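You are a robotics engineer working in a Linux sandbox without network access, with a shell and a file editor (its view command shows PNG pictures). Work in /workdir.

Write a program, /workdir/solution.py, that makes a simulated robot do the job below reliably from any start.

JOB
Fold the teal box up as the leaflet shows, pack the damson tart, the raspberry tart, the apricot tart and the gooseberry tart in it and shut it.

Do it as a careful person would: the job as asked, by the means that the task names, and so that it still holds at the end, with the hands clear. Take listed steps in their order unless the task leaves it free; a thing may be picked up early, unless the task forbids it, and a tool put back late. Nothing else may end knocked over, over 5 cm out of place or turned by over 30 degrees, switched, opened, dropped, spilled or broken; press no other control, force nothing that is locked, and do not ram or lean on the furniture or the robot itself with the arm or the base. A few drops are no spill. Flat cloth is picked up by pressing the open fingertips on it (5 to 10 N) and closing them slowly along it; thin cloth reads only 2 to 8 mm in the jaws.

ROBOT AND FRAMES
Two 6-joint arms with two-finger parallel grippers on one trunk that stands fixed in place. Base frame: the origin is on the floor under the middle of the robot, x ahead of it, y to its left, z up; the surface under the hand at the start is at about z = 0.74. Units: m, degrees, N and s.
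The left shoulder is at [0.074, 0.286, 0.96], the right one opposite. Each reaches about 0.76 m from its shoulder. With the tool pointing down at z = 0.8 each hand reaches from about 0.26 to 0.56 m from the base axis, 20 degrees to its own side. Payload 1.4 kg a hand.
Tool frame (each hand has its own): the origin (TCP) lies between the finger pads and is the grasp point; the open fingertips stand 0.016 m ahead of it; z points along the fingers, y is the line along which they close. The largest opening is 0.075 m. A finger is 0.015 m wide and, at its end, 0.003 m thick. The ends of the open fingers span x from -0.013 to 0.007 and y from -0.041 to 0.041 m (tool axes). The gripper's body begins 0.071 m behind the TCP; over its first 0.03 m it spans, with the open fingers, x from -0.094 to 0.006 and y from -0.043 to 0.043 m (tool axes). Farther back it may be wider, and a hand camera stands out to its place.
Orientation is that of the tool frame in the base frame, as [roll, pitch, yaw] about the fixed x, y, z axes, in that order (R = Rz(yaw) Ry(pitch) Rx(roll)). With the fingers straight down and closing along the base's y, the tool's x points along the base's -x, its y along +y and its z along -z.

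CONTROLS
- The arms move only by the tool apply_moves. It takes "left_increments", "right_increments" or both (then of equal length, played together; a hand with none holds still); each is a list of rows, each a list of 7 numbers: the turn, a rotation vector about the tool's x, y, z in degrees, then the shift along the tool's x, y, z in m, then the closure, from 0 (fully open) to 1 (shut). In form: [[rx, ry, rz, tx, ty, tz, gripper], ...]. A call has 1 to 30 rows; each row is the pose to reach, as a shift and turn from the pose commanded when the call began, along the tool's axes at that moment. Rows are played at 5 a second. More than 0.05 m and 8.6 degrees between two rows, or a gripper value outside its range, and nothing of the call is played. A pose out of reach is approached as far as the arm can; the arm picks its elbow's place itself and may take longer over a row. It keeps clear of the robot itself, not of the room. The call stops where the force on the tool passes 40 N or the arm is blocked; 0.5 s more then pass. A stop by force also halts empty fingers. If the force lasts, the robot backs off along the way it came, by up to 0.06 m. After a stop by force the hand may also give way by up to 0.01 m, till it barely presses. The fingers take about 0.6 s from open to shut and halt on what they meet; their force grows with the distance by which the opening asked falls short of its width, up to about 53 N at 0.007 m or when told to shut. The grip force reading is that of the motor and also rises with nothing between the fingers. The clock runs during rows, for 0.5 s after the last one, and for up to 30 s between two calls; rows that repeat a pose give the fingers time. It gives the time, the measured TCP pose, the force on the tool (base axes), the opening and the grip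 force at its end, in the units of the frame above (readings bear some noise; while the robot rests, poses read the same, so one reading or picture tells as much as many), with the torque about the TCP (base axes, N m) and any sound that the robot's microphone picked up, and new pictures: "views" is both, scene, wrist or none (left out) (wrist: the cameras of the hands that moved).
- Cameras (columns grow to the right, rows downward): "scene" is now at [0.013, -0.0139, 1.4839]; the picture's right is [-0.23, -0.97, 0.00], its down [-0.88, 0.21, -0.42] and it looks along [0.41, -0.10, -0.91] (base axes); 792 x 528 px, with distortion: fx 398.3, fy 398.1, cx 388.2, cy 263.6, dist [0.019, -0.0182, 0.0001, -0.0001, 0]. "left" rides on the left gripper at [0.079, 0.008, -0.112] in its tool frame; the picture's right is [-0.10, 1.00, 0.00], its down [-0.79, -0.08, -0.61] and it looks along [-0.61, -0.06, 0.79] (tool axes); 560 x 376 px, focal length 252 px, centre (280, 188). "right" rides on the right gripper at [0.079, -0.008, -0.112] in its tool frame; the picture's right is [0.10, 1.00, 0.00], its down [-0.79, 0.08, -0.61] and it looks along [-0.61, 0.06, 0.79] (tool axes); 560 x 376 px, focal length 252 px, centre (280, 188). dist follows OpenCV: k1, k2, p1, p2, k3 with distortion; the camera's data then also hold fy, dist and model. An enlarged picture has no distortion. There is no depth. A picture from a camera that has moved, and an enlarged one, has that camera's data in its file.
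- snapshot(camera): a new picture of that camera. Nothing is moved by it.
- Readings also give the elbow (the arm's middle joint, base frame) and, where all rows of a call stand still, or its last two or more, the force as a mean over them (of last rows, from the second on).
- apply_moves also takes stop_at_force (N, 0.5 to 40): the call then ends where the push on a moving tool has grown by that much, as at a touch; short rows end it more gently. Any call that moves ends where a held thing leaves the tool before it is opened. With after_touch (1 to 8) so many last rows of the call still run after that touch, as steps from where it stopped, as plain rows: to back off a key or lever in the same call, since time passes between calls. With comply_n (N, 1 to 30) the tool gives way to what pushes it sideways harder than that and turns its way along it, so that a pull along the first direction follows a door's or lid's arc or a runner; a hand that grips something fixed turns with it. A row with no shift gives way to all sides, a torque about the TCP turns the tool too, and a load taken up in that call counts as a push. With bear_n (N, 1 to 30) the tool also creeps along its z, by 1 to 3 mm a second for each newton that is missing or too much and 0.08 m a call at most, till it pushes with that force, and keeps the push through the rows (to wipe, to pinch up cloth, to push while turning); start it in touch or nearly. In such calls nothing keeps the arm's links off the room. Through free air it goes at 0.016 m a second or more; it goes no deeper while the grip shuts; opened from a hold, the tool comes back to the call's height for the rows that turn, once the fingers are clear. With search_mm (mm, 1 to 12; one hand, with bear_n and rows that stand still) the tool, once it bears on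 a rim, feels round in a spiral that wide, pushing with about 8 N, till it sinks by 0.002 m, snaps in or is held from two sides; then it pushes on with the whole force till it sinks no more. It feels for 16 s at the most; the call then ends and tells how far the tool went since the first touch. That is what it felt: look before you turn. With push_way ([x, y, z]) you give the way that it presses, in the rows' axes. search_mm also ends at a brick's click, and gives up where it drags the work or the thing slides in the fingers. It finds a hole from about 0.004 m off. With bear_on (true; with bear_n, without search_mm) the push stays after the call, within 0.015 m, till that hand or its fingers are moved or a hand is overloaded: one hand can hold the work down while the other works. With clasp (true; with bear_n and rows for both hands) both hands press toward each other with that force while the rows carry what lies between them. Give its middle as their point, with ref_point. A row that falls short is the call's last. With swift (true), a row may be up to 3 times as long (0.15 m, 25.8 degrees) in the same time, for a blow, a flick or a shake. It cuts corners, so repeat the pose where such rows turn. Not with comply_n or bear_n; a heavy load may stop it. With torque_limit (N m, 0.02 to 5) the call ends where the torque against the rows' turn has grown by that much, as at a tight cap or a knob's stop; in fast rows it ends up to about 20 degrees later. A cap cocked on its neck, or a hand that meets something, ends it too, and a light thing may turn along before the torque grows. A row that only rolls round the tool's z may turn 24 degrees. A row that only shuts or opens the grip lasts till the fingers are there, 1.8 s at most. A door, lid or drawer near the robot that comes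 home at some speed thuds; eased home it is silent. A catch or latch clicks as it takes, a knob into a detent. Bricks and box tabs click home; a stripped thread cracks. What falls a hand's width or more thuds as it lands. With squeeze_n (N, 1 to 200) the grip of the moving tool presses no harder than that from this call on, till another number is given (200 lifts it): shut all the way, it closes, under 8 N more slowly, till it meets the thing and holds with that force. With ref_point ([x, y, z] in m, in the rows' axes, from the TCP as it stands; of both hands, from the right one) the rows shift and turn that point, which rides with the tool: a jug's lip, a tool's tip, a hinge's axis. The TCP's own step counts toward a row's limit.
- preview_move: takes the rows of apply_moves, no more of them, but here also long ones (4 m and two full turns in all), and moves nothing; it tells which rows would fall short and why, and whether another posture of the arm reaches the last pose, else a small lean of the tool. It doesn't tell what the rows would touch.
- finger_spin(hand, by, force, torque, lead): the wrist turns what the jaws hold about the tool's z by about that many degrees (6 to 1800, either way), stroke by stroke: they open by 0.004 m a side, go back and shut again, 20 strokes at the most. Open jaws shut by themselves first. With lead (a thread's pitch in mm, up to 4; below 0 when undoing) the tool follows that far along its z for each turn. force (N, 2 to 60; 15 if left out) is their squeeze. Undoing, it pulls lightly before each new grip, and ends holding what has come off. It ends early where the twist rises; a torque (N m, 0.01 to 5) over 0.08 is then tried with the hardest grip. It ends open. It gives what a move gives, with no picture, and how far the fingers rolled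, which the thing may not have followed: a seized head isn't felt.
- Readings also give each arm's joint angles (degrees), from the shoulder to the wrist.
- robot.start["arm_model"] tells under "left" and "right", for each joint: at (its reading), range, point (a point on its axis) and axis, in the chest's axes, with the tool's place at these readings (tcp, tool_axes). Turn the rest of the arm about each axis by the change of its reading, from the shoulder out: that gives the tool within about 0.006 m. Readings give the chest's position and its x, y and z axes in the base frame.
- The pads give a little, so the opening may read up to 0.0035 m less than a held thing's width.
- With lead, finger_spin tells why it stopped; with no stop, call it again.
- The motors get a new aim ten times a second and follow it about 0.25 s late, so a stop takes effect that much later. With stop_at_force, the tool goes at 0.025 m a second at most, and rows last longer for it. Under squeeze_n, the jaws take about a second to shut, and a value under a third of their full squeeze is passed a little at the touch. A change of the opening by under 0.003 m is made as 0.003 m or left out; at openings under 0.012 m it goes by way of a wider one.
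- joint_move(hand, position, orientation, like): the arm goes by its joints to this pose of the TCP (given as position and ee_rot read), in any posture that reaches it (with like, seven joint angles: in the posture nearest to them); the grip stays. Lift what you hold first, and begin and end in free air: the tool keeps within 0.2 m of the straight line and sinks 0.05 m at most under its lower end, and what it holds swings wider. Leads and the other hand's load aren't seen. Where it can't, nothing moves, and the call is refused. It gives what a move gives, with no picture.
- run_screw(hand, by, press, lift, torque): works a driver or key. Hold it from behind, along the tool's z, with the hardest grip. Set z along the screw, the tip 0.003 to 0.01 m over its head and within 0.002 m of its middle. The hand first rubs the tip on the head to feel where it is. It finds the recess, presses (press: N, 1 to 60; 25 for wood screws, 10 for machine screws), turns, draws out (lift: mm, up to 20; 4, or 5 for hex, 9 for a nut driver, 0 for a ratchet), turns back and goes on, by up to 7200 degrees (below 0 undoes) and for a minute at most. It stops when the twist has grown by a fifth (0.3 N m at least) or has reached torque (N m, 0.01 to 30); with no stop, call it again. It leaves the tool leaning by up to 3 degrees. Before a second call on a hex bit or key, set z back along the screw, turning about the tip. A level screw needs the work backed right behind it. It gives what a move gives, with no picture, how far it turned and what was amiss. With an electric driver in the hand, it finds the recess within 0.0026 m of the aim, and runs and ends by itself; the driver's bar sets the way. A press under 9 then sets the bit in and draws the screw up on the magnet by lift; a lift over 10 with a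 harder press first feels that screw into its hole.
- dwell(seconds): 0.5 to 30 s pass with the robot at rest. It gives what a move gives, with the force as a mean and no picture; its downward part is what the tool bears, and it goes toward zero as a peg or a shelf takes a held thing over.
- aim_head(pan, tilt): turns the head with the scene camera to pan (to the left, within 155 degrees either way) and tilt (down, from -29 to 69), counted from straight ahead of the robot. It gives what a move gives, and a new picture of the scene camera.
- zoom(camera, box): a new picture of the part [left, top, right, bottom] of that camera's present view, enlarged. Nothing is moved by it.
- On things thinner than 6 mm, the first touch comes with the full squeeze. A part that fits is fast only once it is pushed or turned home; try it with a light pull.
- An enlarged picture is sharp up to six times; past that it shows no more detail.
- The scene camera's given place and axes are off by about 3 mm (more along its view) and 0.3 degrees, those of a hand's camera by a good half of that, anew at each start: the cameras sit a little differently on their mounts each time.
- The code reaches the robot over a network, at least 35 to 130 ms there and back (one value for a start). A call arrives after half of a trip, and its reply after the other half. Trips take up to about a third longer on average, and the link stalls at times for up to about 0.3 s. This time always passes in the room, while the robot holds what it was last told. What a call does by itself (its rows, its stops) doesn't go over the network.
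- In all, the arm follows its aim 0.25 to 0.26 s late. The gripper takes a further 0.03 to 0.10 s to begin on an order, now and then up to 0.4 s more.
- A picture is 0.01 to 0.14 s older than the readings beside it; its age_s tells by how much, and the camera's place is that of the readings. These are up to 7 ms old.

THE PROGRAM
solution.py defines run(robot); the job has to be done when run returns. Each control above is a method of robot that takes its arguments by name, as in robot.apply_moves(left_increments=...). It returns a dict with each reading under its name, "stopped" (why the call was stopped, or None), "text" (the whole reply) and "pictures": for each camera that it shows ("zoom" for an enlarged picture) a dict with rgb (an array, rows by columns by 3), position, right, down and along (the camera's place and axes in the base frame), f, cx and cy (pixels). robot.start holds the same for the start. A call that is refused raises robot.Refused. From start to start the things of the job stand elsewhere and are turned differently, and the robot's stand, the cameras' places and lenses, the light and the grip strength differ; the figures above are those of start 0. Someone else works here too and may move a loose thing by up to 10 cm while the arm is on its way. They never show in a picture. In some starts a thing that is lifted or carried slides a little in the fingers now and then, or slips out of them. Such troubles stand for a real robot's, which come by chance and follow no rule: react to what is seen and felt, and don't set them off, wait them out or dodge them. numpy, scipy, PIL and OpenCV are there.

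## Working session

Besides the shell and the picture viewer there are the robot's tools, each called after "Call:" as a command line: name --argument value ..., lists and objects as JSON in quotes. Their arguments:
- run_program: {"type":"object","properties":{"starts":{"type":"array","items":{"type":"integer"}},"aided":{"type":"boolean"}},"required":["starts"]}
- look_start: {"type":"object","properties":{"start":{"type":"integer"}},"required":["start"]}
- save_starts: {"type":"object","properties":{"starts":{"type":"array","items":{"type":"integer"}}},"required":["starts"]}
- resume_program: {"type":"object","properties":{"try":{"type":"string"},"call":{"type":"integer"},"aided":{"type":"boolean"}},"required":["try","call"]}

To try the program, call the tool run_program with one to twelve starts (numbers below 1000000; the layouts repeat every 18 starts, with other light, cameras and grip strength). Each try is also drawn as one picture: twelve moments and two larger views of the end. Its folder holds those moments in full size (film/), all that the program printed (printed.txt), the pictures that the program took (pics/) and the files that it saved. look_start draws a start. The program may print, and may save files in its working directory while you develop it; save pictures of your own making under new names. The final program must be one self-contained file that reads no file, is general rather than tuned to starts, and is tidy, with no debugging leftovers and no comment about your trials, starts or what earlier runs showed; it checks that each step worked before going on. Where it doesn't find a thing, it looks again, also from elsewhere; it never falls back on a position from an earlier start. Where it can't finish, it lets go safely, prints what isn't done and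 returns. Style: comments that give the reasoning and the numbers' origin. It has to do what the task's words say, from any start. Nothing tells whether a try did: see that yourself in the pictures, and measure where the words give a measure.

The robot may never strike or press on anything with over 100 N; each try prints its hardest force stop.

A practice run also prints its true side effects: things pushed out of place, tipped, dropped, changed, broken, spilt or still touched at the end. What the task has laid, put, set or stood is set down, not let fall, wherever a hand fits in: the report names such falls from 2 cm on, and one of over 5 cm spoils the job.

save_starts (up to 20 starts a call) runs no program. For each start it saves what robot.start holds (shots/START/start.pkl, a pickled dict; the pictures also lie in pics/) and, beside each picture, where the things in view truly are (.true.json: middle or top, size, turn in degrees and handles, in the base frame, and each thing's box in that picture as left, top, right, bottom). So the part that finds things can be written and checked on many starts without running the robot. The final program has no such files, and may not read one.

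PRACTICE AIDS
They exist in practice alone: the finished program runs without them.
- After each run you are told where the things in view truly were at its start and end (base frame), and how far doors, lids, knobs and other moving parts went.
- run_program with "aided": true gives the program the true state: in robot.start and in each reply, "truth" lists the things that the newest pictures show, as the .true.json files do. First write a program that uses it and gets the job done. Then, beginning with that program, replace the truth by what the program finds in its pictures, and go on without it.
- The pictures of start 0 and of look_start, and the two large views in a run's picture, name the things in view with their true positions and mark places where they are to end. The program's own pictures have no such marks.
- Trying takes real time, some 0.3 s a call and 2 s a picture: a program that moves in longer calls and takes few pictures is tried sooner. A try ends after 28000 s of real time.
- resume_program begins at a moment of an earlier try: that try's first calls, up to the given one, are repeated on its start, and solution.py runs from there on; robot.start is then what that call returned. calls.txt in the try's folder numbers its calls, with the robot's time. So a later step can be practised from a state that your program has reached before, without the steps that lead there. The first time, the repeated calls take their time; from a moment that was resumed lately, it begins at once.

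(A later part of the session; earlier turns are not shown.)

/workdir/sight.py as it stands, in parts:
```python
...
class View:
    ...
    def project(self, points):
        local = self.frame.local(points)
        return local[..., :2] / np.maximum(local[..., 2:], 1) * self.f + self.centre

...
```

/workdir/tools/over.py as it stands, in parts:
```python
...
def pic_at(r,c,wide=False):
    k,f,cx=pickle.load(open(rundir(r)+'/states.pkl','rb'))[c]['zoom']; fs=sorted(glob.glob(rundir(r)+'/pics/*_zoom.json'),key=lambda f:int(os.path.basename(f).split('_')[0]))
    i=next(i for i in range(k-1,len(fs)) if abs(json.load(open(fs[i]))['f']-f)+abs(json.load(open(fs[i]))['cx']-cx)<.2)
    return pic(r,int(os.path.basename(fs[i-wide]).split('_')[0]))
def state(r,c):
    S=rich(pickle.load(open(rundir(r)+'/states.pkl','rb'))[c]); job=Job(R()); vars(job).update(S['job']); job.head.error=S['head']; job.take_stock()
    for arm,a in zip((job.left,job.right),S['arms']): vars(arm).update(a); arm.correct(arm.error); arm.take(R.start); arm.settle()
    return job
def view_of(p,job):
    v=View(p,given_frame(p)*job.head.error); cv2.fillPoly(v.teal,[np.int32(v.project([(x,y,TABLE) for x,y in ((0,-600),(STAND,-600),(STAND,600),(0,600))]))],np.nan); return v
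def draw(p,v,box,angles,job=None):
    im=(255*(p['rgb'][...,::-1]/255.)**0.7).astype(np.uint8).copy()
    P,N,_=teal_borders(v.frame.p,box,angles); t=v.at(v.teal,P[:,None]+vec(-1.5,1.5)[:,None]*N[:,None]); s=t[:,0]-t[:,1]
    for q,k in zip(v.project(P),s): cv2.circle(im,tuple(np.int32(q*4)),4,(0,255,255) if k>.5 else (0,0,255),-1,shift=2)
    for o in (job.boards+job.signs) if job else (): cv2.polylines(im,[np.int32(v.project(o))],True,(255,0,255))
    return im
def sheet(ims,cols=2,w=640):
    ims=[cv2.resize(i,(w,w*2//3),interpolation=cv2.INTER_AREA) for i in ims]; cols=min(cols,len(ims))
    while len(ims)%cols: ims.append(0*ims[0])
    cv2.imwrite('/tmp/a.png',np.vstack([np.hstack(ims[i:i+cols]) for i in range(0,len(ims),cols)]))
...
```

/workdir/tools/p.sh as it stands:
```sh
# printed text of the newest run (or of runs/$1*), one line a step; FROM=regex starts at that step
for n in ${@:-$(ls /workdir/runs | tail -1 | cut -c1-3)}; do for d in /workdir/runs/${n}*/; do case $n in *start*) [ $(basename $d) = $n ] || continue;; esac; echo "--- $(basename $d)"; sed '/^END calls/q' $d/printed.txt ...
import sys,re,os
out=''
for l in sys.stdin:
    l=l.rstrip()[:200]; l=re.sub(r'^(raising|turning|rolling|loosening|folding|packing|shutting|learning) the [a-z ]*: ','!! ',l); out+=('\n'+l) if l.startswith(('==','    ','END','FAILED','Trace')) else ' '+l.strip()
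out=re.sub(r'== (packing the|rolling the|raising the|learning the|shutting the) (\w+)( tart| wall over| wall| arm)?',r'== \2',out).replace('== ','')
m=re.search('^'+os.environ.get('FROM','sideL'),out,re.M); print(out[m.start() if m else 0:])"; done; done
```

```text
truly, at the start (base frame, m): teal box middle [0.435, 0.058, 0.741], turned 6.0 degrees; damson tart middle [0.435, -0.321, 0.761], turned -39.0 degrees; teal box inside top [0.435, 0.06, 0.743], turned 6.0 degrees; raspberry tart middle [0.501, -0.374, 0.761], turned -16.0 degrees; apricot tart middle [0.492, -0.251, 0.761], turned 7.0 degrees; gooseberry tart middle [0.557, -0.304, 0.761], turned 30.0 degrees; teal box left side middle [0.33, 0.048, 0.741], turned to 0.0 degrees (shut 90.0, open 0.0); teal box left front ear middle [0.341, -0.064, 0.741], turned to -0.0 degrees (shut 90.0, open 0.0); teal box left back ear middle [0.319, 0.158, 0.741], turned to 0.0 degrees (shut 90.0, open 0.0); teal box front wall middle [0.446, -0.052, 0.741], turned to -0.0 degrees (shut 90.0, open 0.0); teal box wall top middle [0.448, -0.079, 0.741], turned to -0.0 degrees (shut 90.0, open 0.0); cooling board middle [0.496, -0.312, 0.746], turned -39.0 degrees; teal box back wall middle [0.424, 0.169, 0.741], turned to -0.0 degrees (shut 90.0, open 0.0); teal box inner wall middle [0.451, -0.106, 0.741], turned to 0.0 degrees (shut 90.0, open 0.0); teal box left lid wing middle [0.319, 0.268, 0.741], turned to 0.0 degrees (shut 90.0, open 0.0); teal box right side middle [0.54, 0.069, 0.741], turned to 0.0 degrees (shut 90.0, open 0.0)
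truly, at the end (base frame, m): teal box middle [0.431, 0.156, 0.741], turned 24.0 degrees; damson tart middle [0.445, 0.201, 0.752], turned -23.0 degrees; teal box inside top [0.43, 0.157, 0.743], turned 24.0 degrees; raspberry tart middle [0.475, 0.138, 0.752], turned -16.0 degrees; apricot tart middle [0.382, 0.173, 0.752], turned 27.0 degrees; gooseberry tart middle [0.411, 0.109, 0.752], turned 30.0 degrees
truly, parts that move: teal box left side turns from 90 (shut) to 0 (open) degrees: 0 at the start, 0 to 133 on the way, 89.2 at the end; teal box left front ear turns from 90 (shut) to 0 (open) degrees: -0 at the start, -2.4 to 148.5 on the way, 89.6 at the end; teal box left back ear turns from 90 (shut) to 0 (open) degrees: 0 at the start, 0 to 149.8 on the way, 87.5 at the end; teal box front wall turns from 90 (shut) to 0 (open) degrees: -0 at the start, -0 to 90.9 on the way, 89.4 at the end; teal box wall top turns from 90 (shut) to 0 (open) degrees: -0 at the start, -0 to 96.5 on the way, 86.2 at the end; teal box back wall turns from 90 (shut) to 0 (open) degrees: -0 at the start, -0.8 to 90.5 on the way, 87.4 at the end; teal box inner wall turns from 90 (shut) to 0 (open) degrees: 0 at the start, 0 to 107.7 on the way, 93 at the end; teal box left lid wing turns from 90 (shut) to 0 (open) degrees: 0 at the start, 0 to 148.2 on the way, 87.7 at the end











































































































































































































































































































































































































































































































































































































































































































































































































































































































































































































































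











































































































































































































































































































































































































































































































































































































































































































































































































































































































































































































































































































































































































































































































































































































































































































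#575 s86 (430 158 24) back=92 lid=88 flap=88

start 40: the program ran to its end; ended at 1477 s after 521 calls; force stops 1, the hardest at 40 N; side effects: none; picture: runs/075_start40/film.png
truly, at the start (base frame, m): teal box middle [0.325, 0.297, 0.741], turned 14.0 degrees; damson tart middle [0.512, -0.078, 0.761], turned -174.0 degrees; teal box inside top [0.324, 0.298, 0.743], turned 14.0 degrees; raspberry tart middle [0.429, -0.087, 0.761], turned -151.0 degrees; apricot tart middle [0.522, -0.167, 0.761], turned -128.0 degrees; gooseberry tart middle [0.438, -0.176, 0.761], turned -105.0 degrees; teal box front wall middle [0.352, 0.189, 0.741], turned to -0.0 degrees (shut 90.0, open 0.0); teal box wall top middle [0.358, 0.163, 0.741], turned to -0.0 degrees (shut 90.0, open 0.0); teal box inner wall middle [0.365, 0.136, 0.741], turned to 0.0 degrees (shut 90.0, open 0.0); teal box left front ear middle [0.25, 0.162, 0.741], turned to -0.0 degrees (shut 90.0, open 0.0); teal box right front ear middle [0.454, 0.213, 0.741], turned to -0.0 degrees (shut 90.0, open 0.0); teal box left side middle [0.222, 0.271, 0.741], turned to 0.0 degrees (shut 90.0, open 0.0); teal box right side middle [0.427, 0.322, 0.741], turned to 0.0 degrees (shut 90.0, open 0.0); teal box back wall middle [0.298, 0.404, 0.741], turned to -0.0 degrees (shut 90.0, open 0.0); teal box left back ear middle [0.195, 0.378, 0.741], turned to 0.0 degrees (shut 90.0, open 0.0); teal box right back ear middle [0.4, 0.429, 0.741], turned to 0.0 degrees (shut 90.0, open 0.0)
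truly, at the end (base frame, m): teal box middle [0.302, 0.222, 0.741], turned 2.0 degrees; damson tart middle [0.512, -0.078, 0.761], turned -174.0 degrees; teal box inside top [0.302, 0.224, 0.743], turned 2.0 degrees; raspberry tart middle [0.429, -0.087, 0.761], turned -151.0 degrees; apricot tart middle [0.522, -0.167, 0.761], turned -128.0 degrees; gooseberry tart middle [0.438, -0.176, 0.761], turned -105.0 degrees; teal box lid flap middle [0.291, 0.511, 0.851], turned to 1.4 degrees (shut 90.0, open 0.0); teal box left lid wing middle [0.199, 0.42, 0.809], turned to 15.4 degrees (shut 90.0, open 0.0); teal box lid middle [0.294, 0.423, 0.803], turned to -1.0 degrees (shut 90.0, open 0.0); teal box right lid wing middle [0.372, 0.42, 0.821], turned to 86.6 degrees (shut 90.0, open 0.0); teal box left back ear middle [0.244, 0.304, 0.766], turned to 87.3 degrees (shut 90.0, open 0.0); teal box back wall middle [0.298, 0.33, 0.753], turned to 28.9 degrees (shut 90.0, open 0.0); wooden peg middle [0.3, -0.92, 0.748], turned -75.0 degrees
truly, parts that move: teal box front wall turns from 90 (shut) to 0 (open) degrees: -0 at the start, -0 to 91 on the way, 89.4 at the end; teal box wall top turns from 90 (shut) to 0 (open) degrees: -0 at the start, -0 to 96.4 on the way, 87.1 at the end; teal box inner wall turns from 90 (shut) to 0 (open) degrees: 0 at the start, 0 to 107.7 on the way, 92.1 at the end; teal box left front ear turns from 90 (shut) to 0 (open) degrees: -0 at the start, -1 to 148.5 on the way, 89.6 at the end; teal box right front ear turns from 90 (shut) to 0 (open) degrees: -0 at the start, -0 to 145.4 on the way, 89.6 at the end; teal box left side turns from 90 (shut) to 0 (open) degrees: 0 at the start, 0 to 134 on the way, 89.2 at the end;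 teal box right side turns from 90 (shut) to 0 (open) degrees: 0 at the start, 0 to 133.5 on the way, 90 at the end; teal box back wall turns from 90 (shut) to 0 (open) degrees: -0 at the start, -0.8 to 77 on the way, 28.9 at the end






















































































































































































































































































































































































































































































































































































































































































































































































































































































































































































































































































































































































































































































































































































































































































































































































































































































































































































































































































































































































































































































































































































































































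







































































































































































































































































































FAILED folding the wings and the flap

start 41: the program ran to its end; ended at 1187 s after 494 calls; force stops 3, the hardest at 46 N; side effects: none; picture: runs/075_start41/film.png
truly, at the start (base frame, m): teal box middle [0.426, 0.081, 0.741], turned -25.0 degrees; damson tart middle [0.359, -0.348, 0.761], turned 38.0 degrees; teal box inside top [0.427, 0.083, 0.743], turned -25.0 degrees; raspberry tart middle [0.425, -0.296, 0.761], turned 61.0 degrees; apricot tart middle [0.304, -0.276, 0.761], turned 84.0 degrees; gooseberry tart middle [0.37, -0.225, 0.761], turned 107.0 degrees; teal box left front ear middle [0.283, 0.024, 0.741], turned to -0.0 degrees (shut 90.0, open 0.0); cooling board middle [0.364, -0.286, 0.746], turned 38.0 degrees; teal box front wall middle [0.38, -0.019, 0.741], turned to -0.0 degrees (shut 90.0, open 0.0); teal box wall top middle [0.368, -0.044, 0.741], turned to -0.0 degrees (shut 90.0, open 0.0); teal box left side middle [0.331, 0.126, 0.741], turned to 0.0 degrees (shut 90.0, open 0.0); teal box inner wall middle [0.357, -0.069, 0.741], turned to 0.0 degrees (shut 90.0, open 0.0); teal box right front ear middle [0.475, -0.065, 0.741], turned to -0.0 degrees (shut 90.0, open 0.0); teal box left back ear middle [0.377, 0.226, 0.741], turned to 0.0 degrees (shut 90.0, open 0.0); teal box right side middle [0.522, 0.037, 0.741], turned to 0.0 degrees (shut 90.0, open 0.0); teal box back wall middle [0.473, 0.182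, 0.741], turned to -0.0 degrees (shut 90.0, open 0.0)
truly, at the end (base frame, m): teal box middle [0.386, 0.249, 0.742], turned 5.0 degrees; damson tart middle [0.359, -0.348, 0.761], turned 38.0 degrees; teal box inside top [0.385, 0.251, 0.743], turned 5.0 degrees; raspberry tart middle [0.425, -0.296, 0.761], turned 61.0 degrees; apricot tart middle [0.304, -0.276, 0.761], turned 84.0 degrees; gooseberry tart middle [0.37, -0.225, 0.761], turned 107.0 degrees; teal box left lid wing middle [0.271, 0.459, 0.742], turned to 0.1 degrees (shut 90.0, open 0.0); teal box lid flap middle [0.358, 0.565, 0.742], turned to 0.0 degrees (shut 90.0, open 0.0); teal box lid middle [0.366, 0.465, 0.741], turned to 0.0 degrees (shut 90.0, open 0.0); teal box left back ear middle [0.29, 0.351, 0.765], turned to -0.0 degrees (shut 90.0, open 0.0); teal box right lid wing middle [0.461, 0.476, 0.742], turned to 0.5 degrees (shut 90.0, open 0.0); teal box back wall middle [0.376, 0.36, 0.741], turned to -0.0 degrees (shut 90.0, open 0.0)
truly, parts that move: teal box left front ear turns from 90 (shut) to 0 (open) degrees: -0 at the start, -1.9 to 147.6 on the way, 87.2 at the end; teal box front wall turns from 90 (shut) to 0 (open) degrees: -0 at the start, -0 to 90.9 on the way, 17.1 at the end; teal box wall top turns from 90 (shut) to 0 (open) degrees: -0 at the start, -0 to 97.1 on the way, 39.1 at the end; teal box left side turns from 90 (shut) to 0 (open) degrees: 0 at the start, 0 to 132.2 on the way, 77.8 at the end; teal box inner wall turns from 90 (shut) to 0 (open) degrees: 0 at the start, 0 to 83.7 on the way, 36.6 at the end; teal box right front ear turns from 90 (shut) to 0 (open) degrees: -0 at the start, -0.2 to 147.2 on the way, 86.8 at the end; teal box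 left back ear turns from 90 (shut) to 0 (open) degrees: 0 at the start, 0 to 0 on the way, -0 at the end; teal box right side turns from 90 (shut) to 0 (open) degrees: 0 at the start, 0 to 133.4 on the way, 78.3 at the end
































































































































































































































































































































































































































































































































































































































































































































































































































































































































































































































































































































































































































































































































































































































































































































































































































































































































































































































































































































































































































































































































































































































































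
































































































































































































































































































FAILED rolling the front wall over

start 42: the program ran to its end; ended at 386 s after 184 calls; force stops 0; side effects: none; picture: runs/075_start42/film.png
truly, at the start (base frame, m): teal box middle [0.347, 0.221, 0.741], turned -36.0 degrees; damson tart middle [0.572, -0.27, 0.761], turned 91.0 degrees; teal box inside top [0.348, 0.222, 0.743], turned -36.0 degrees; raspberry tart middle [0.57, -0.186, 0.761], turned 114.0 degrees; apricot tart middle [0.482, -0.272, 0.761], turned 137.0 degrees; gooseberry tart middle [0.48, -0.188, 0.761], turned 160.0 degrees; teal box wall top middle [0.265, 0.109, 0.741], turned to -0.0 degrees (shut 90.0, open 0.0); teal box inner wall middle [0.249, 0.088, 0.741], turned to 0.0 degrees (shut 90.0, open 0.0); teal box front wall middle [0.282, 0.132, 0.741], turned to -0.0 degrees (shut 90.0, open 0.0); teal box right front ear middle [0.366, 0.068, 0.741], turned to -0.0 degrees (shut 90.0, open 0.0); teal box left front ear middle [0.195, 0.193, 0.741], turned to -0.0 degrees (shut 90.0, open 0.0); teal box right side middle [0.432, 0.158, 0.741], turned to 0.0 degrees (shut 90.0, open 0.0); teal box left side middle [0.262, 0.283, 0.741], turned to 0.0 degrees (shut 90.0, open 0.0); teal box back wall middle [0.413, 0.31, 0.741], turned to -0.0 degrees (shut 90.0, open 0.0); teal box right back ear middle [0.497, 0.247, 0.741], turned to 0.0 degrees (shut 90.0, open 0.0); teal box left back ear middle [0.327, 0.372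, 0.741], turned to 0.0 degrees (shut 90.0, open 0.0)
truly, at the end (base frame, m): teal box middle [0.365, 0.213, 0.741], turned -35.0 degrees; damson tart middle [0.572, -0.27, 0.761], turned 91.0 degrees; teal box inside top [0.366, 0.215, 0.743], turned -35.0 degrees; raspberry tart middle [0.57, -0.186, 0.761], turned 114.0 degrees; apricot tart middle [0.482, -0.272, 0.761], turned 137.0 degrees; gooseberry tart middle [0.48, -0.188, 0.761], turned 160.0 degrees; teal box left lid wing middle [0.412, 0.448, 0.742], turned to 0.0 degrees (shut 90.0, open 0.0); teal box left back ear middle [0.341, 0.364, 0.742], turned to 0.0 degrees (shut 90.0, open 0.0)
truly, parts that move: teal box wall top turns from 90 (shut) to 0 (open) degrees: -0 at the start, -0 to -0 on the way, -0 at the end; teal box inner wall turns from 90 (shut) to 0 (open) degrees: 0 at the start, 0 to 0 on the way, -0 at the end; teal box front wall turns from 90 (shut) to 0 (open) degrees: -0 at the start, -0 to -0 on the way, 0 at the end; teal box right front ear turns from 90 (shut) to 0 (open) degrees: -0 at the start, -0 to -0 on the way, 0 at the end; teal box left front ear turns from 90 (shut) to 0 (open) degrees: -0 at the start, -0 to -0 on the way, 0 at the end; teal box right side turns from 90 (shut) to 0 (open) degrees: 0 at the start, 0 to 0 on the way, 0 at the end; teal box left side turns from 90 (shut) to 0 (open) degrees: 0 at the start, 0 to 1.3 on the way, 1.3 at the end; teal box back wall turns from 90 (shut) to 0 (open) degrees: -0 at the start, -0 to -0 on the way, -0 at the end




















































































































































































































































































































































































































































































































































































































































































































































































































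






















































































































































































































































































































































































































































































































































































































































































































































































































































































































































































































































































































































































































































































































































































































































































































































































































































































































































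FAILED raising the sides

start 43: the program ran to its end; ended at 1489 s after 541 calls; force stops 0; side effects: none; picture: runs/075_start43/film.png
truly, at the start (base frame, m): teal box middle [0.488, 0.114, 0.741], turned -16.0 degrees; damson tart middle [0.429, -0.376, 0.761], turned 12.0 degrees; teal box inside top [0.489, 0.116, 0.743], turned -16.0 degrees; raspberry tart middle [0.511, -0.358, 0.761], turned 35.0 degrees; apricot tart middle [0.41, -0.288, 0.761], turned 58.0 degrees; gooseberry tart middle [0.492, -0.27, 0.761], turned 81.0 degrees; teal box left front ear middle [0.356, 0.035, 0.741], turned to -0.0 degrees (shut 90.0, open 0.0); cooling board middle [0.46, -0.323, 0.746], turned 12.0 degrees; teal box left side middle [0.387, 0.143, 0.741], turned to 0.0 degrees (shut 90.0, open 0.0); teal box wall top middle [0.45, -0.019, 0.741], turned to -0.0 degrees (shut 90.0, open 0.0); teal box front wall middle [0.458, 0.008, 0.741], turned to -0.0 degrees (shut 90.0, open 0.0); teal box inner wall middle [0.443, -0.045, 0.741], turned to 0.0 degrees (shut 90.0, open 0.0); teal box left back ear middle [0.417, 0.249, 0.741], turned to 0.0 degrees (shut 90.0, open 0.0); teal box right front ear middle [0.559, -0.023, 0.741], turned to -0.0 degrees (shut 90.0, open 0.0); teal box back wall middle [0.518, 0.221, 0.741], turned to -0.0 degrees (shut 90.0, open 0.0); teal box right side middle [0.59, 0.085, 0.741], turned to 0.0 degrees (shut 90.0, open 0.0)
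truly, at the end (base frame, m): teal box middle [0.345, 0.298, 0.741], turned -3.0 degrees; damson tart middle [0.429, -0.376, 0.761], turned 12.0 degrees; teal box inside top [0.345, 0.3, 0.743], turned -3.0 degrees; raspberry tart middle [0.511, -0.358, 0.761], turned 35.0 degrees; apricot tart middle [0.41, -0.288, 0.761], turned 58.0 degrees; gooseberry tart middle [0.492, -0.27, 0.761], turned 81.0 degrees; teal box left lid wing middle [0.259, 0.504, 0.808], turned to 14.9 degrees (shut 90.0, open 0.0); teal box lid flap middle [0.358, 0.588, 0.849], turned to 1.4 degrees (shut 90.0, open 0.0); teal box lid middle [0.354, 0.499, 0.802], turned to -0.8 degrees (shut 90.0, open 0.0); teal box right lid wing middle [0.432, 0.49, 0.82], turned to 86.2 degrees (shut 90.0, open 0.0); teal box left back ear middle [0.294, 0.385, 0.766], turned to 87.7 degrees (shut 90.0, open 0.0); teal box back wall middle [0.35, 0.406, 0.753], turned to 28.5 degrees (shut 90.0, open 0.0); teal box left side middle [0.264, 0.302, 0.766], turned to 89.7 degrees (shut 90.0, open 0.0); teal box right back ear middle [0.403, 0.38, 0.766], turned to 86.9 degrees (shut 90.0, open 0.0)
truly, parts that move: teal box left front ear turns from 90 (shut) to 0 (open) degrees: -0 at the start, -1.9 to 149.8 on the way, 89.6 at the end; teal box left side turns from 90 (shut) to 0 (open) degrees: 0 at the start, 0 to 133.6 on the way, 89.7 at the end; teal box wall top turns from 90 (shut) to 0 (open) degrees: -0 at the start, -0 to 96.5 on the way, 86.5 at the end; teal box front wall turns from 90 (shut) to 0 (open) degrees: -0 at the start, -0 to 91.1 on the way, 89.4 at the end; teal box inner wall turns from 90 (shut) to 0 (open) degrees: 0 at the start, 0 to 109.1 on the way, 92.7 at the end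; teal box left back ear turns from 90 (shut) to 0 (open) degrees: 0 at the start, -0.2 to 150.1 on the way, 87.7 at the end; teal box right front ear turns from 90 (shut) to 0 (open) degrees: -0 at the start, -0.1 to 146.1 on the way, 89.6 at the end; teal box back wall turns from 90 (shut) to 0 (open) degrees: -0 at the start, -1.5 to 77.9 on the way, 28.5 at the end












































































































































































































































































































































































































































































































































































































































































































































































































































































































































































































































































































































































































































































































































































































































































































































































































































































































































































































































































































































































































































































































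

















































































































































































































































































































































































































































FAILED folding the wings and the flap

start 45: the program ran to its end; ended at 1273 s after 547 calls; force stops 5, the hardest at 47 N; side effects: none; picture: runs/075_start45/film.png
truly, at the start (base frame, m): teal box middle [0.341, 0.189, 0.741], turned 35.0 degrees; damson tart middle [0.388, -0.19, 0.761], turned -64.0 degrees; teal box inside top [0.34, 0.191, 0.743], turned 35.0 degrees; raspberry tart middle [0.424, -0.266, 0.761], turned -41.0 degrees; apricot tart middle [0.469, -0.151, 0.761], turned -18.0 degrees; gooseberry tart middle [0.505, -0.227, 0.761], turned 5.0 degrees; teal box left side middle [0.254, 0.129, 0.741], turned to 0.0 degrees (shut 90.0, open 0.0); teal box left front ear middle [0.318, 0.037, 0.741], turned to -0.0 degrees (shut 90.0, open 0.0); teal box front wall middle [0.404, 0.098, 0.741], turned to -0.0 degrees (shut 90.0, open 0.0); teal box wall top middle [0.42, 0.076, 0.741], turned to -0.0 degrees (shut 90.0, open 0.0); teal box left back ear middle [0.192, 0.22, 0.741], turned to 0.0 degrees (shut 90.0, open 0.0); teal box inner wall middle [0.435, 0.053, 0.741], turned to 0.0 degrees (shut 90.0, open 0.0); teal box back wall middle [0.278, 0.28, 0.741], turned to -0.0 degrees (shut 90.0, open 0.0); cooling board middle [0.446, -0.209, 0.746], turned -64.0 degrees; teal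 box right side middle [0.428, 0.249, 0.741], turned to -0.0 degrees (shut 90.0, open 0.0); teal box right front ear middle [0.492, 0.157, 0.741], turned to -0.0 degrees (shut 90.0, open 0.0)
truly, at the end (base frame, m): teal box middle [0.385, 0.248, 0.742], turned 4.0 degrees; damson tart middle [0.388, -0.19, 0.761], turned -64.0 degrees; teal box inside top [0.384, 0.249, 0.743], turned 4.0 degrees; raspberry tart middle [0.424, -0.266, 0.761], turned -41.0 degrees; apricot tart middle [0.469, -0.151, 0.761], turned -18.0 degrees; gooseberry tart middle [0.505, -0.227, 0.761], turned 5.0 degrees; teal box left lid wing middle [0.273, 0.46, 0.742], turned to 0.1 degrees (shut 90.0, open 0.0); teal box lid flap middle [0.361, 0.564, 0.741], turned to 0.0 degrees (shut 90.0, open 0.0); teal box lid middle [0.369, 0.463, 0.742], turned to -0.0 degrees (shut 90.0, open 0.0); teal box left back ear middle [0.29, 0.351, 0.765], turned to -0.4 degrees (shut 90.0, open 0.0)
truly, parts that move: teal box left side turns from 90 (shut) to 0 (open) degrees: 0 at the start, 0 to 132.6 on the way, 78 at the end; teal box left front ear turns from 90 (shut) to 0 (open) degrees: -0 at the start, -1.1 to 148.3 on the way, 87.6 at the end; teal box front wall turns from 90 (shut) to 0 (open) degrees: -0 at the start, -0 to 90.8 on the way, 18.7 at the end; teal box wall top turns from 90 (shut) to 0 (open) degrees: -0 at the start, -0 to 97.4 on the way, 42.2 at the end; teal box left back ear turns from 90 (shut) to 0 (open) degrees: 0 at the start, -0.4 to 0.2 on the way, -0.4 at the end; teal box inner wall turns from 90 (shut) to 0 (open) degrees: 0 at the start, 0 to 68.9 on the way, 31.9 at the end; teal box back wall turns from 90 (shut) to 0 (open) degrees: -0 at the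 start, -0.7 to 2 on the way, 0 at the end; teal box right side turns from 90 (shut) to 0 (open) degrees: -0 at the start, -0 to 133.2 on the way, 78.2 at the end





























































































































































































































































































































































































































































































































































































































































































































































































































































































































































































































































































































































































































































































































































































































































































































































































































































































































































































































































































































































































































































































































































































































































































































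



































































































































































































































FAILED rolling the front wall over

start 47: the program ran to its end; ended at 432 s after 203 calls; force stops 0; side effects: none; picture: runs/075_start47/film.png
truly, at the start (base frame, m): teal box middle [0.344, 0.268, 0.741], turned -15.0 degrees; damson tart middle [0.503, -0.049, 0.761], turned -169.0 degrees; teal box inside top [0.345, 0.27, 0.743], turned -15.0 degrees; raspberry tart middle [0.421, -0.064, 0.761], turned -146.0 degrees; apricot tart middle [0.52, -0.137, 0.761], turned -123.0 degrees; gooseberry tart middle [0.437, -0.153, 0.761], turned -100.0 degrees; teal box front wall middle [0.316, 0.161, 0.741], turned to -0.0 degrees (shut 90.0, open 0.0); teal box wall top middle [0.309, 0.134, 0.741], turned to -0.0 degrees (shut 90.0, open 0.0); teal box right front ear middle [0.417, 0.132, 0.741], turned to -0.0 degrees (shut 90.0, open 0.0); teal box inner wall middle [0.302, 0.108, 0.741], turned to 0.0 degrees (shut 90.0, open 0.0); teal box right side middle [0.446, 0.241, 0.741], turned to 0.0 degrees (shut 90.0, open 0.0); teal box left front ear middle [0.213, 0.186, 0.741], turned to -0.0 degrees (shut 90.0, open 0.0); teal box left side middle [0.242, 0.295, 0.741], turned to 0.0 degrees (shut 90.0, open 0.0); teal box back wall middle [0.373, 0.375, 0.741], turned to -0.0 degrees (shut 90.0, open 0.0); teal box right back ear middle [0.474, 0.347, 0.741], turned to 0.0 degrees (shut 90.0, open 0.0); teal box left back ear middle [0.27, 0.402, 0.741], turned to 0.0 degrees (shut 90.0, open 0.0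)
truly, at the end (base frame, m): teal box middle [0.373, 0.241, 0.742], turned 6.0 degrees; damson tart middle [0.503, -0.049, 0.761], turned -169.0 degrees; teal box inside top [0.372, 0.243, 0.743], turned 6.0 degrees; raspberry tart middle [0.421, -0.064, 0.761], turned -146.0 degrees; apricot tart middle [0.52, -0.137, 0.761], turned -123.0 degrees; gooseberry tart middle [0.437, -0.153, 0.761], turned -100.0 degrees; teal box left lid wing middle [0.255, 0.45, 0.742], turned to 0.1 degrees (shut 90.0, open 0.0); teal box lid flap middle [0.34, 0.557, 0.742], turned to 0.0 degrees (shut 90.0, open 0.0); teal box lid middle [0.351, 0.456, 0.741], turned to 0.1 degrees (shut 90.0, open 0.0); teal box left back ear middle [0.274, 0.342, 0.765], turned to 0.4 degrees (shut 90.0, open 0.0); wooden peg middle [0.3, -0.92, 0.748], turned -75.0 degrees; teal box right lid wing middle [0.445, 0.469, 0.742], turned to 1.0 degrees (shut 90.0, open 0.0)
truly, parts that move: teal box front wall turns from 90 (shut) to 0 (open) degrees: -0 at the start, -0 to 0.7 on the way, 0.4 at the end; teal box wall top turns from 90 (shut) to 0 (open) degrees: -0 at the start, -0 to -0 on the way, -0 at the end; teal box right front ear turns from 90 (shut) to 0 (open) degrees: -0 at the start, -0 to 1 on the way, 1 at the end; teal box inner wall turns from 90 (shut) to 0 (open) degrees: 0 at the start, 0 to 0 on the way, 0 at the end; teal box right side turns from 90 (shut) to 0 (open) degrees: 0 at the start, 0 to 1.7 on the way, 1.3 at the end; teal box left front ear turns from 90 (shut) to 0 (open) degrees: -0 at the start, -0.7 to 0.1 on the way, -0.7 at the end; teal box left side turns from 90 (shut) to 0 (open) degrees: 0 at the start, -0.1 to 131.4 on the way, 74.8 at the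 end; teal box back wall turns from 90 (shut) to 0 (open) degrees: -0 at the start, -0.9 to 0.5 on the way, -0.2 at the end




































































































































































































































































































































































































































































































































































































































































































































































































































































































































































































































































































































































































































































































































































































































































































































































































































































































































































































































































































































































































































































































































































































































































































































































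






































































































































































































FAILED raising the sides

start 50: the program ran to its end; ended at 1149 s after 486 calls; force stops 1, the hardest at 48 N; side effects: none; picture: runs/075_start50/film.png
truly, at the start (base frame, m): teal box middle [0.468, 0.136, 0.741], turned -23.0 degrees; damson tart middle [0.483, -0.315, 0.761], turned 43.0 degrees; teal box inside top [0.469, 0.138, 0.743], turned -23.0 degrees; raspberry tart middle [0.544, -0.257, 0.761], turned 66.0 degrees; apricot tart middle [0.422, -0.249, 0.761], turned 89.0 degrees; gooseberry tart middle [0.483, -0.192, 0.761], turned 112.0 degrees; teal box left front ear middle [0.327, 0.074, 0.742], turned to -0.0 degrees (shut 90.0, open 0.0); teal box left side middle [0.371, 0.178, 0.741], turned to 0.0 degrees (shut 90.0, open 0.0); teal box wall top middle [0.414, 0.009, 0.741], turned to -0.0 degrees (shut 90.0, open 0.0); teal box inner wall middle [0.403, -0.016, 0.741], turned to -0.0 degrees (shut 90.0, open 0.0); teal box front wall middle [0.424, 0.034, 0.741], turned to -0.0 degrees (shut 90.0, open 0.0); cooling board middle [0.483, -0.253, 0.746], turned 43.0 degrees; teal box left back ear middle [0.414, 0.279, 0.741], turned to 0.0 degrees (shut 90.0, open 0.0); teal box right front ear middle [0.521, -0.009, 0.741], turned to -0.0 degrees (shut 90.0, open 0.0); teal box right side middle [0.565, 0.095, 0.741], turned to -0.0 degrees (shut 90.0, open 0.0); teal box back wall middle [0.511, 0.238, 0.742], turned to 0.0 degrees (shut 90.0, open 0.0)
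truly, at the end (base frame, m): teal box middle [0.352, 0.274, 0.742], turned 5.0 degrees; damson tart middle [0.483, -0.315, 0.761], turned 43.0 degrees; teal box inside top [0.351, 0.276, 0.743], turned 5.0 degrees; raspberry tart middle [0.544, -0.257, 0.761], turned 66.0 degrees; apricot tart middle [0.422, -0.249, 0.761], turned 89.0 degrees; gooseberry tart middle [0.483, -0.192, 0.761], turned 112.0 degrees; teal box left lid wing middle [0.237, 0.484, 0.742], turned to 0.0 degrees (shut 90.0, open 0.0); teal box lid flap middle [0.323, 0.59, 0.742], turned to 0.0 degrees (shut 90.0, open 0.0); teal box lid middle [0.332, 0.49, 0.741], turned to 0.0 degrees (shut 90.0, open 0.0); teal box left back ear middle [0.255, 0.376, 0.765], turned to 0.0 degrees (shut 90.0, open 0.0); teal box right lid wing middle [0.427, 0.502, 0.742], turned to 0.4 degrees (shut 90.0, open 0.0); teal box back wall middle [0.342, 0.385, 0.741], turned to -0.0 degrees (shut 90.0, open 0.0); teal box right back ear middle [0.428, 0.392, 0.765], turned to 0.1 degrees (shut 90.0, open 0.0); teal box left side middle [0.265, 0.267, 0.765], turned to 77.6 degrees (shut 90.0, open 0.0)
truly, parts that move: teal box left front ear turns from 90 (shut) to 0 (open) degrees: -0 at the start, -0 to 149 on the way, 88 at the end; teal box left side turns from 90 (shut) to 0 (open) degrees: 0 at the start, 0 to 132 on the way, 77.6 at the end; teal box wall top turns from 90 (shut) to 0 (open) degrees: -0 at the start, -0 to 96.7 on the way, 38 at the end; teal box inner wall turns from 90 (shut) to 0 (open) degrees: -0 at the start, -0 to 83.7 on the way, 35.9 at the end; teal box front wall turns from 90 (shut) to 0 (open) degrees: -0 at the start, -0 to 90.9 on the way, 15.9 at the end; teal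 box left back ear turns from 90 (shut) to 0 (open) degrees: 0 at the start, 0 to 0 on the way, 0 at the end; teal box right front ear turns from 90 (shut) to 0 (open) degrees: -0 at the start, -0.2 to 148 on the way, 87.1 at the end; teal box right side turns from 90 (shut) to 0 (open) degrees: -0 at the start, -0 to 132.7 on the way, 77.8 at the end






























































































































































































































































































































































































































































































































































































































































































































































































































































































































































































































































































































































































































































































































































































































































































































































































































































































































































































































































































































































































































































































































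


































































































































































































































































































































































































































FAILED rolling the front wall over
```

```bash
cd /workdir; for s in 1 41 45 50 0 3 10 38 40 43; do echo -n "$s: "; FROM=front sh tools/p.sh 075_start$s | sed -n 2p | cut -c1-900; done
```

```text
1: front roll_front l8 r4 #315 s91 (363 264 2) front=52 top=61 inner=38 roll_front l8 r4 STOP #337 row 10 (right hand): force 42 N #350 s80 (361 263 1) front=43 top=22 inner=12 roll_front l8 r4 [r -1 -81 12.4 o13.4 F-1 T47/110.5] [r -2 -81 12.5 o0.6 F0 T47/110.5] [r 1 -80 10.1 o0.6 F1 T47/110.5] [r 1 -81 10.4 o15.4 F0 T47/110.5] #384 s88 (361 265 1) front=17 top=48 inner=29 roll_front l8 r4 [r -3 -82 11.8 o16.2 F-1 T48/112.4] [r -2 -82 12.3 o0.6 F0 T48/112.4] [r -0 -82 9.9 o0.6 F0 T48/112.4] [r -0 -82 9.2 o15.7 F-1 T48/111.3] #418 s88 (361 265 2) roll_front l8 r4 [r -1 -81 11.6 o15.7 F-2 T46/109.5] [r -1 -81 12.4 o0.6 F-0 T46/109.5] [r 1 -81 10.9 o0.6 F2 T46/109.5] [r 1 -82 11.0 o15.4 F1 T46/108.4] #452 s87 (361 268 1) ->(360 220 10)
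41: front roll_front l8 r4 #316 s98 (366 246 3) front=52 top=61 inner=38 roll_front l8 r4 STOP #338 row 4 (right hand): force 46 N #352 s98 (376 245 4) roll_front l8 r4 STOP #374 row 5 (right hand): force 46 N #388 s98 (388 244 4) roll_front l8 r4 STOP #410 row 8 (right hand): force 42 N #424 s92 (387 244 4) front=39 top=55 inner=55 roll_front l8 r4 [r -2 -82 11.0 o14.1 F-2 T48/109.3] [r -1 -82 12.5 o0.4 F0 T48/109.3] [r 0 -81 10.6 o0.8 F0 T48/109.3] [r -0 -82 9.9 o15.6 F-0 T47/108.7] #459 s96 (385 245 4) front=16 top=49 inner=28 roll_front l8 r4 [r -1 -81 11.6 o14.4 F-3 T48/110.1] [r -2 -83 11.2 o0.8 F1 T48/110.1] [r -0 -82 9.8 o0.8 F-0 T48/110.1] [r -0 -83 9.5 o15.6 F-1 T47/107.7] #494 s96 (383 246 5)
45: front roll_front l8 r4 #367 s89 (365 248 1) front=53 top=48 inner=40 fearL=98 roll_front l8 r4 STOP #389 row 4 (right hand): force 45 N #403 s85 (371 248 2) front=44 top=54 inner=54 roll_front l8 r4 STOP #426 row 4 (right hand): force 45 N #439 s86 (376 247 3) roll_front l8 r4 STOP #462 row 4 (right hand): force 45 N #475 s86 (381 247 4) roll_front l8 r4 STOP #498 row 5 (right hand): force 47 N #511 s87 (388 247 5) roll_front l8 r4 STOP #534 row 8 (right hand): force 42 N #547 s80 (387 243 4) front=38
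50: front roll_front l8 r4 #314 s91 (362 268 4) front=52 top=60 inner=37 roll_front l8 r4 STOP #336 row 8 (right hand): force 48 N #349 s84 (361 268 3) front=39 top=55 inner=55 roll_front l8 r4 [r 3 -78 17.3 o14.0 F-1 T70/139.9] [r 3 -80 17.3 o0.7 F1 T70/145.3] [r 5 -81 13.0 o0.7 F-1 T67/137.5] [r 5 -81 13.2 o15.8 F1 T64/127.5] #383 s89 (360 268 3) front=16 top=48 inner=34 roll_front l8 r4 [r -0 -82 13.0 o14.4 F0 T48/109.3] [r -0 -81 13.8 o0.4 F-0 T48/109.3] [r 1 -80 12.6 o0.4 F1 T48/109.3] [r 0 -81 11.6 o15.5 F1 T48/109.3] #417 s83 (358 270 4) top=0 inner=0 roll_front l8 r4 [r -2 -82 12.2 o14.0 F-0 T47/107.7] [r -1 -82 13.6 o0.7 F-0 T47/107.7] [r 0 -81 11.5 o0.7 F1 T47/107.7] [r -1 -82 10.1 o15.8 F-0 T47/107.7] #451 s81 (357 271 5) roll_front l8 r4 [r -2 -80 11.5 o14.0 F-3 T46/106.6] [r -1 -80 13.1 o0.7 F-0 T46/106.6] [r 1 -80 12.6 o0.7 F0 T46/106.6] [r 1 -81 11.9 o15.8 F1 T46/106.6] #486 s
0: front roll_front l8 r4 [r 2 -77 16.2 o17.9 F3 T80/255.0] [r 3 -82 16.7 o8.7 F2 T70/270.1] [r -0 -82 7.2 o9.2 F-2 T81/270.1 C C] "heard: click, click" [r 0 -82 7.4 o16.2 F-2 T81/268.5] #337 s96 (369 250 2) front=90 clicks 2 lock_front l8 [l -5 -80 43.5 o0.0 F26 T89/268.9] #347 s96 (369 250 2)
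3: front roll_front l8 r4 [r 1 -76 14.2 o16.4 F1 T76/257.9] [r 1 -80 14.1 o8.8 F1 T72/270.1] [r -1 -81 6.4 o9.1 F-0 T81/270.0 C C] "heard: click, click" [r -1 -81 6.0 o16.1 F-3 T81/268.5] #318 s96 (361 247 4) front=90 clicks 2 lock_front l8 [l -4 -81 45.1 o0.0 F26 T91/269.3] #328 s95 (361 247 4)
10: front roll_front l8 r6 [r 0 -78 13.9 o14.4 F1 T73/260.7] [r -1 -80 13.6 o8.6 F2 T72/270.0] [r 2 -82 13.0 o8.6 F5 T74/270.0] [r 1 -82 12.1 o15.8 F3 T75/268.5] #344 s97 (357 231 4) front=90 lock_front l8 [l -4 -82 46.0 o0.0 F27 T90/269.4 C C] "heard: click, click" #354 s98 (357 232 4) clicks 2
38: front roll_front l6 r4 [r 2 -79 14.6 o8.9 F2 T72/270.1] [r 1 -79 6.5 o9.2 F-0 T81/270.0 C C] "heard: click, click" [r 0 -82 8.4 o16.2 F-2 T81/268.5] #318 s94 (366 244 2) front=90 clicks 2 lock_front l8 [l -5 -80 44.7 o0.0 F25 T89/269.3] #328 s95 (366 244 2)
40: front roll_front l8 r4 [r -1 -75 14.8 o16.5 F2 T78/256.9] [r 1 -79 14.7 o9.0 F3 T72/270.1] [r 0 -80 5.9 o9.3 F-4 T81/270.0 C C] "heard: click, click" [r 1 -82 8.5 o16.2 F-1 T81/268.5] #384 s96 (368 252 2) front=90 clicks 2 lock_front l8 [l -5 -81 44.9 o0.0 F26 T89/268.8] #394 s96 (368 252 2)
43: front roll_front l8 r4 [r 2 -79 15.0 o9.5 F2 T69/268.4] [r -0 -82 8.0 o9.5 F-3 T81/270.0 C C] "heard: click, click" [r 0 -82 9.1 o16.4 F-2 T80/268.5] #391 s88 (365 248 1) front=90 clicks 2 lock_front l8 [l -5 -79 44.1 o0.0 F26 T90/268.9] #401 s88 (365 248 1)
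```

```bash
cd /workdir; cat > /tmp/t.py <<'E'
LIB=1
exec(open('tools/over.py').read())
ims=[]
for r,c in (('075_start50',314),('075_start50',349),('075_start50',383),('075_start1',350),('075_start45',367),('075_start45',403)):
    job=state(r,c); p=pic_at(r,c); v=view_of(p,job); im=draw(p,v,job.box,job.angles,job)
    c0=np.int32(v.project(job.box((0,-100,30)))); im=np.pad(im,((200,200),(200,200),(0,0))); c0+=200
    ims.append(np.rot90(im[c0[1]-165:c0[1]+165,c0[0]-110:c0[0]+110]))
sheet(ims,3,420)
E
python3 /tmp/t.py
```

```text
(no output)
```

View /tmp/a.png

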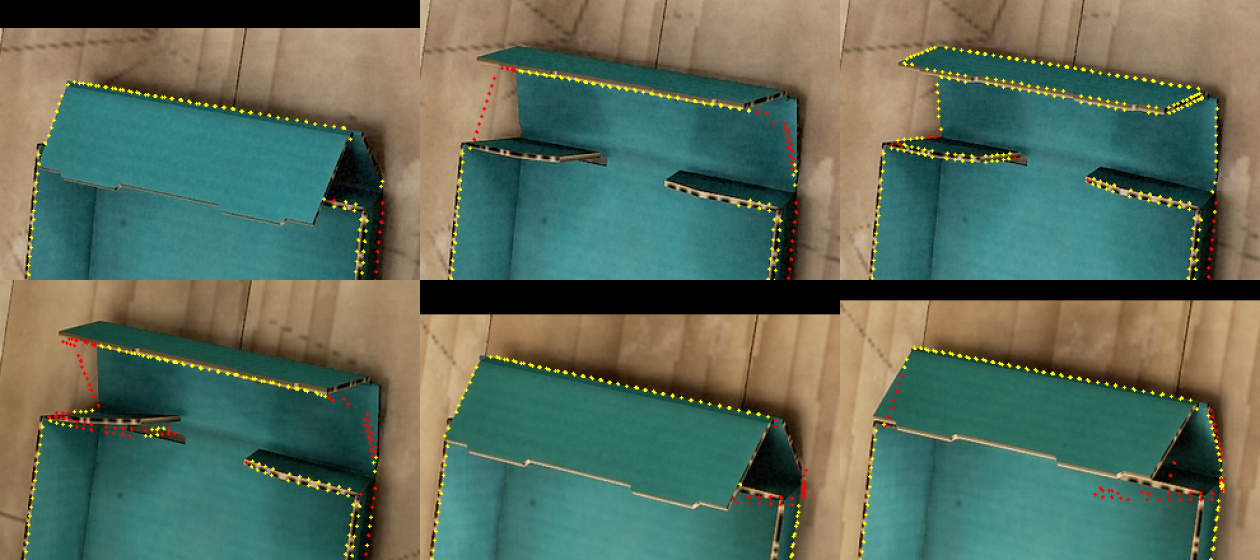

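```bash
cd /workdir && sh tools/p.sh 075_start42 075_start47 | cut -c1-420; for s in 40 43 45; do sh tools/p.sh 075_start$s | sed -n '2,3p' | cut -c1-500; done; for s in 0 40 43 3; do FROM=back sh tools/p.sh 075_start$s | cut -c1-480; done
```

```text
--- 075_start42
sideL pinch l7 #112 s93 (350 218 -36) pinch l8 #124 s93 (362 214 -35) pinch l8 #139 s93 (362 214 -35) pinch l8 #154 s93 (362 214 -35) pinch l8 #169 s93 (362 214 -35) pinch l8 #184 s93 (362 214 -35)
FAILED raising the sides
END calls 184 real 731s
--- 075_start47
sideL pinch l7 #114 s98 (378 256 -15) pinch l8 #128 s97 (380 255 -15) sideL=12 pinch l8 #142 s96 (387 253 -14) ->(400 240 20) STOP #148 row 6 (left hand): the held thing left the tool !! the left hand lost its hold #156 s98 (407 251 -14) sideL=16 bend l6 #172 s98 (410 250 -14) sideL=42 ->(360 240 5) #187 s98 (371 238 6) bend l4 #203 s93 (369 238 6) sideL=68
FAILED raising the sides
END calls 203 real 839s
sideL ->(400 296 14) #112 s97 (350 295 16) pinch l8 #126 s96 (351 294 16) sideL=11 pinch l8 #140 s95 (356 296 16) sideL=16 ->(400 240 15) #150 s96 (374 273 17) ->(400 240 15) #165 s95 (419 251 18) bend l7 #181 s93 (419 252 18) sideL=47 ->(360 240 5) #196 s97 (365 242 6) bend l6 #212 s90 (363 243 6) sideL=67 bend l7 #228 s84 (363 243 6) sideL=78
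sideR pinch l8 STOP #235 row 9 (left hand): force 40 N #242 s82 (356 245 6) sideR=15 ->(350 240 45) #257 s78 (351 241 44) bend l3 #273 s81 (351 235 44) sideR=45 bend l5 #288 s83 (354 236 44) sideR=78
sideL ->(400 180 -16) #114 s97 (428 160 -19) pinch l8 #128 s95 (428 160 -19) sideL=9 pinch l8 #142 s94 (431 159 -19) sideL=14 bend l7 #158 s97 (437 157 -19) sideL=36 ->(360 240 10) #173 s95 (374 242 10) bend l6 #189 s93 (370 243 10) sideL=66 bend l8 #205 s80 (369 244 10) sideL=78
sideR pinch l8 #217 s78 (355 243 10) sideR=13 ->(380 180 40) #232 s76 (380 183 40) sideL=68 bend l5 STOP #238 row 9 (left hand): the held thing left the tool !! the left hand lost its hold #247 s70! (345 159 40) ->(380 180 40) #264 s72! (379 179 40) bend l6 #278 s92 (373 172 40) sideR=36 bend l6 #293 s94 (376 172 40) sideR=76
sideL pinch l7 #115 s94 (344 185 34) sideL=17 ->(400 240 15) #126 s95 (375 216 38) bend l4 #142 s95 (378 216 37) sideL=41 bend l7 #158 s86 (376 214 37) sideL=65 bend l8 #176 s82! (398 233 39) bend l8 #194 s69! (417 252 41) sideL=78
sideR pinch l7 #208 s72! (417 253 41) sideR=18 ->(340 200 35) #223 s77 (340 203 35) sideL=67 bend l4 #237 s76 (335 195 35) fearR=4 bend l6 #253 s76! (338 192 35) sideR=50 bend l7 #271 s75! (339 191 35) sideR=78 fearR=-0
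--- 075_start0
back ->(345 200 12) #447 s95 (347 201 12) raise_back l7 #463 s97 (347 199 12) back=28
wingR ->(315 260 7) #478 s96 (315 259 7) wingR=19(17) bend l2 #492 s96 (325 258 8) back=24(28) wingR=87
wingL !! there is no place where the hands can get at the box #494 s97 (325 258 8) !! there is no place where the hands can get at the box #496 s97 (325 258 8) !! there is no place where the hands can get at the box #498 s96 (325 258 8) !! there is no place where the hands can get at the box #500 s97 (325 258 8) !! there is no place where the hands can get at the box #502 s97 (325 258 8) !! there is no place where the hands can get at the box #504 s96 (325 258 8)
FAILED folding the wings and the flap
END calls 504 real 2713s
--- 075_start40
back raise_back l5 #480 s97 (370 253 2) back=28(32) wingR=18
wingR ->(295 220 2) #495 s85 (298 223 2) bend l1 #509 s87 (302 222 2) lid=3(-1) wingR=86
wingL !! there is no place where the hands can get at the box #511 s89 (302 222 2) lid=3(-1) !! there is no place where the hands can get at the box #513 s87 (302 222 2) lid=3(-1) !! there is no place where the hands can get at the box #515 s87 (302 222 2) lid=3(-1) !! there is no place where the hands can get at the box #517 s88 (302 222 2) lid=3(-1) !! there is no place where the hands can get at the box #519 s87 (302 222 2) lid=3(-1) !! there is no place where the hands ca
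FAILED folding the wings and the flap
END calls 521 real 2840s
--- 075_start43
back ->(365 200 2) #484 s84 (365 202 2) raise_back l4 #500 s85 (363 201 3) back=30
wingR ->(345 300 -3) #515 s86 (344 293 -2) bend l1 #529 s86 (346 293 -2) wingR=86
wingL !! there is no place where the hands can get at the box #531 s87 (346 293 -2) !! there is no place where the hands can get at the box #533 s87 (346 293 -2) !! there is no place where the hands can get at the box #535 s87 (346 293 -2) !! there is no place where the hands can get at the box #537 s87 (346 293 -2) !! there is no place where the hands can get at the box #539 s86 (346 293 -2) !! there is no place where the hands can get at the box #541 s87 (346 293 -2)
FAILED folding the wings and the flap
END calls 541 real 2796s
--- 075_start3
back raise_back l6 #412 s94 (359 247 5) back=30
wingR ->(355 320 -3) #427 s96 (355 320 -3) bend l1 STOP #431 row 1 (left hand): the held thing left the tool #441 s93 (349 315 3) back=26 wingR=43(12) bend l5 #455 s95 (347 314 5) wingR=13 ->(375 320 -23) #470 s98 (373 322 -21) bend l-6 #485 s96 (343 320 -27) lid=1(-4) wingR=71 ->(365 200 2) #500 s95 (366 203 2) lid=1(-4) bend l7 #514 s95 (369 205 2) wingR=85
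wingL ->(510 140 35) #529 s95 (511 137 35) bend l-2 #545 s95 (514 137 35) wingL=85
flap bend l8 #560 s94 (514 135 35) flap=70
damson pack r-1 weak damson 0.35 #577 s92 (514 135 35) no-damson pack r-1 weak damson 0.31 !! the damson tart has been moved #596 s92 (514 135 35) no-damson pack r-1 !! the damson tart has been moved #615 s92 (514 135 35) no-damson pack r-1 !! the damson tart has been moved #634 s92 (514 135 35) no-damson pack r-1 !! the damson tart has been moved #653 s92 (514 135 35) no-damson pack r-1 !! the damson tart has been moved #672 s92 (514 135 35) no-damson
FAILED packing the damson tart
END calls 672 real 3220s
```

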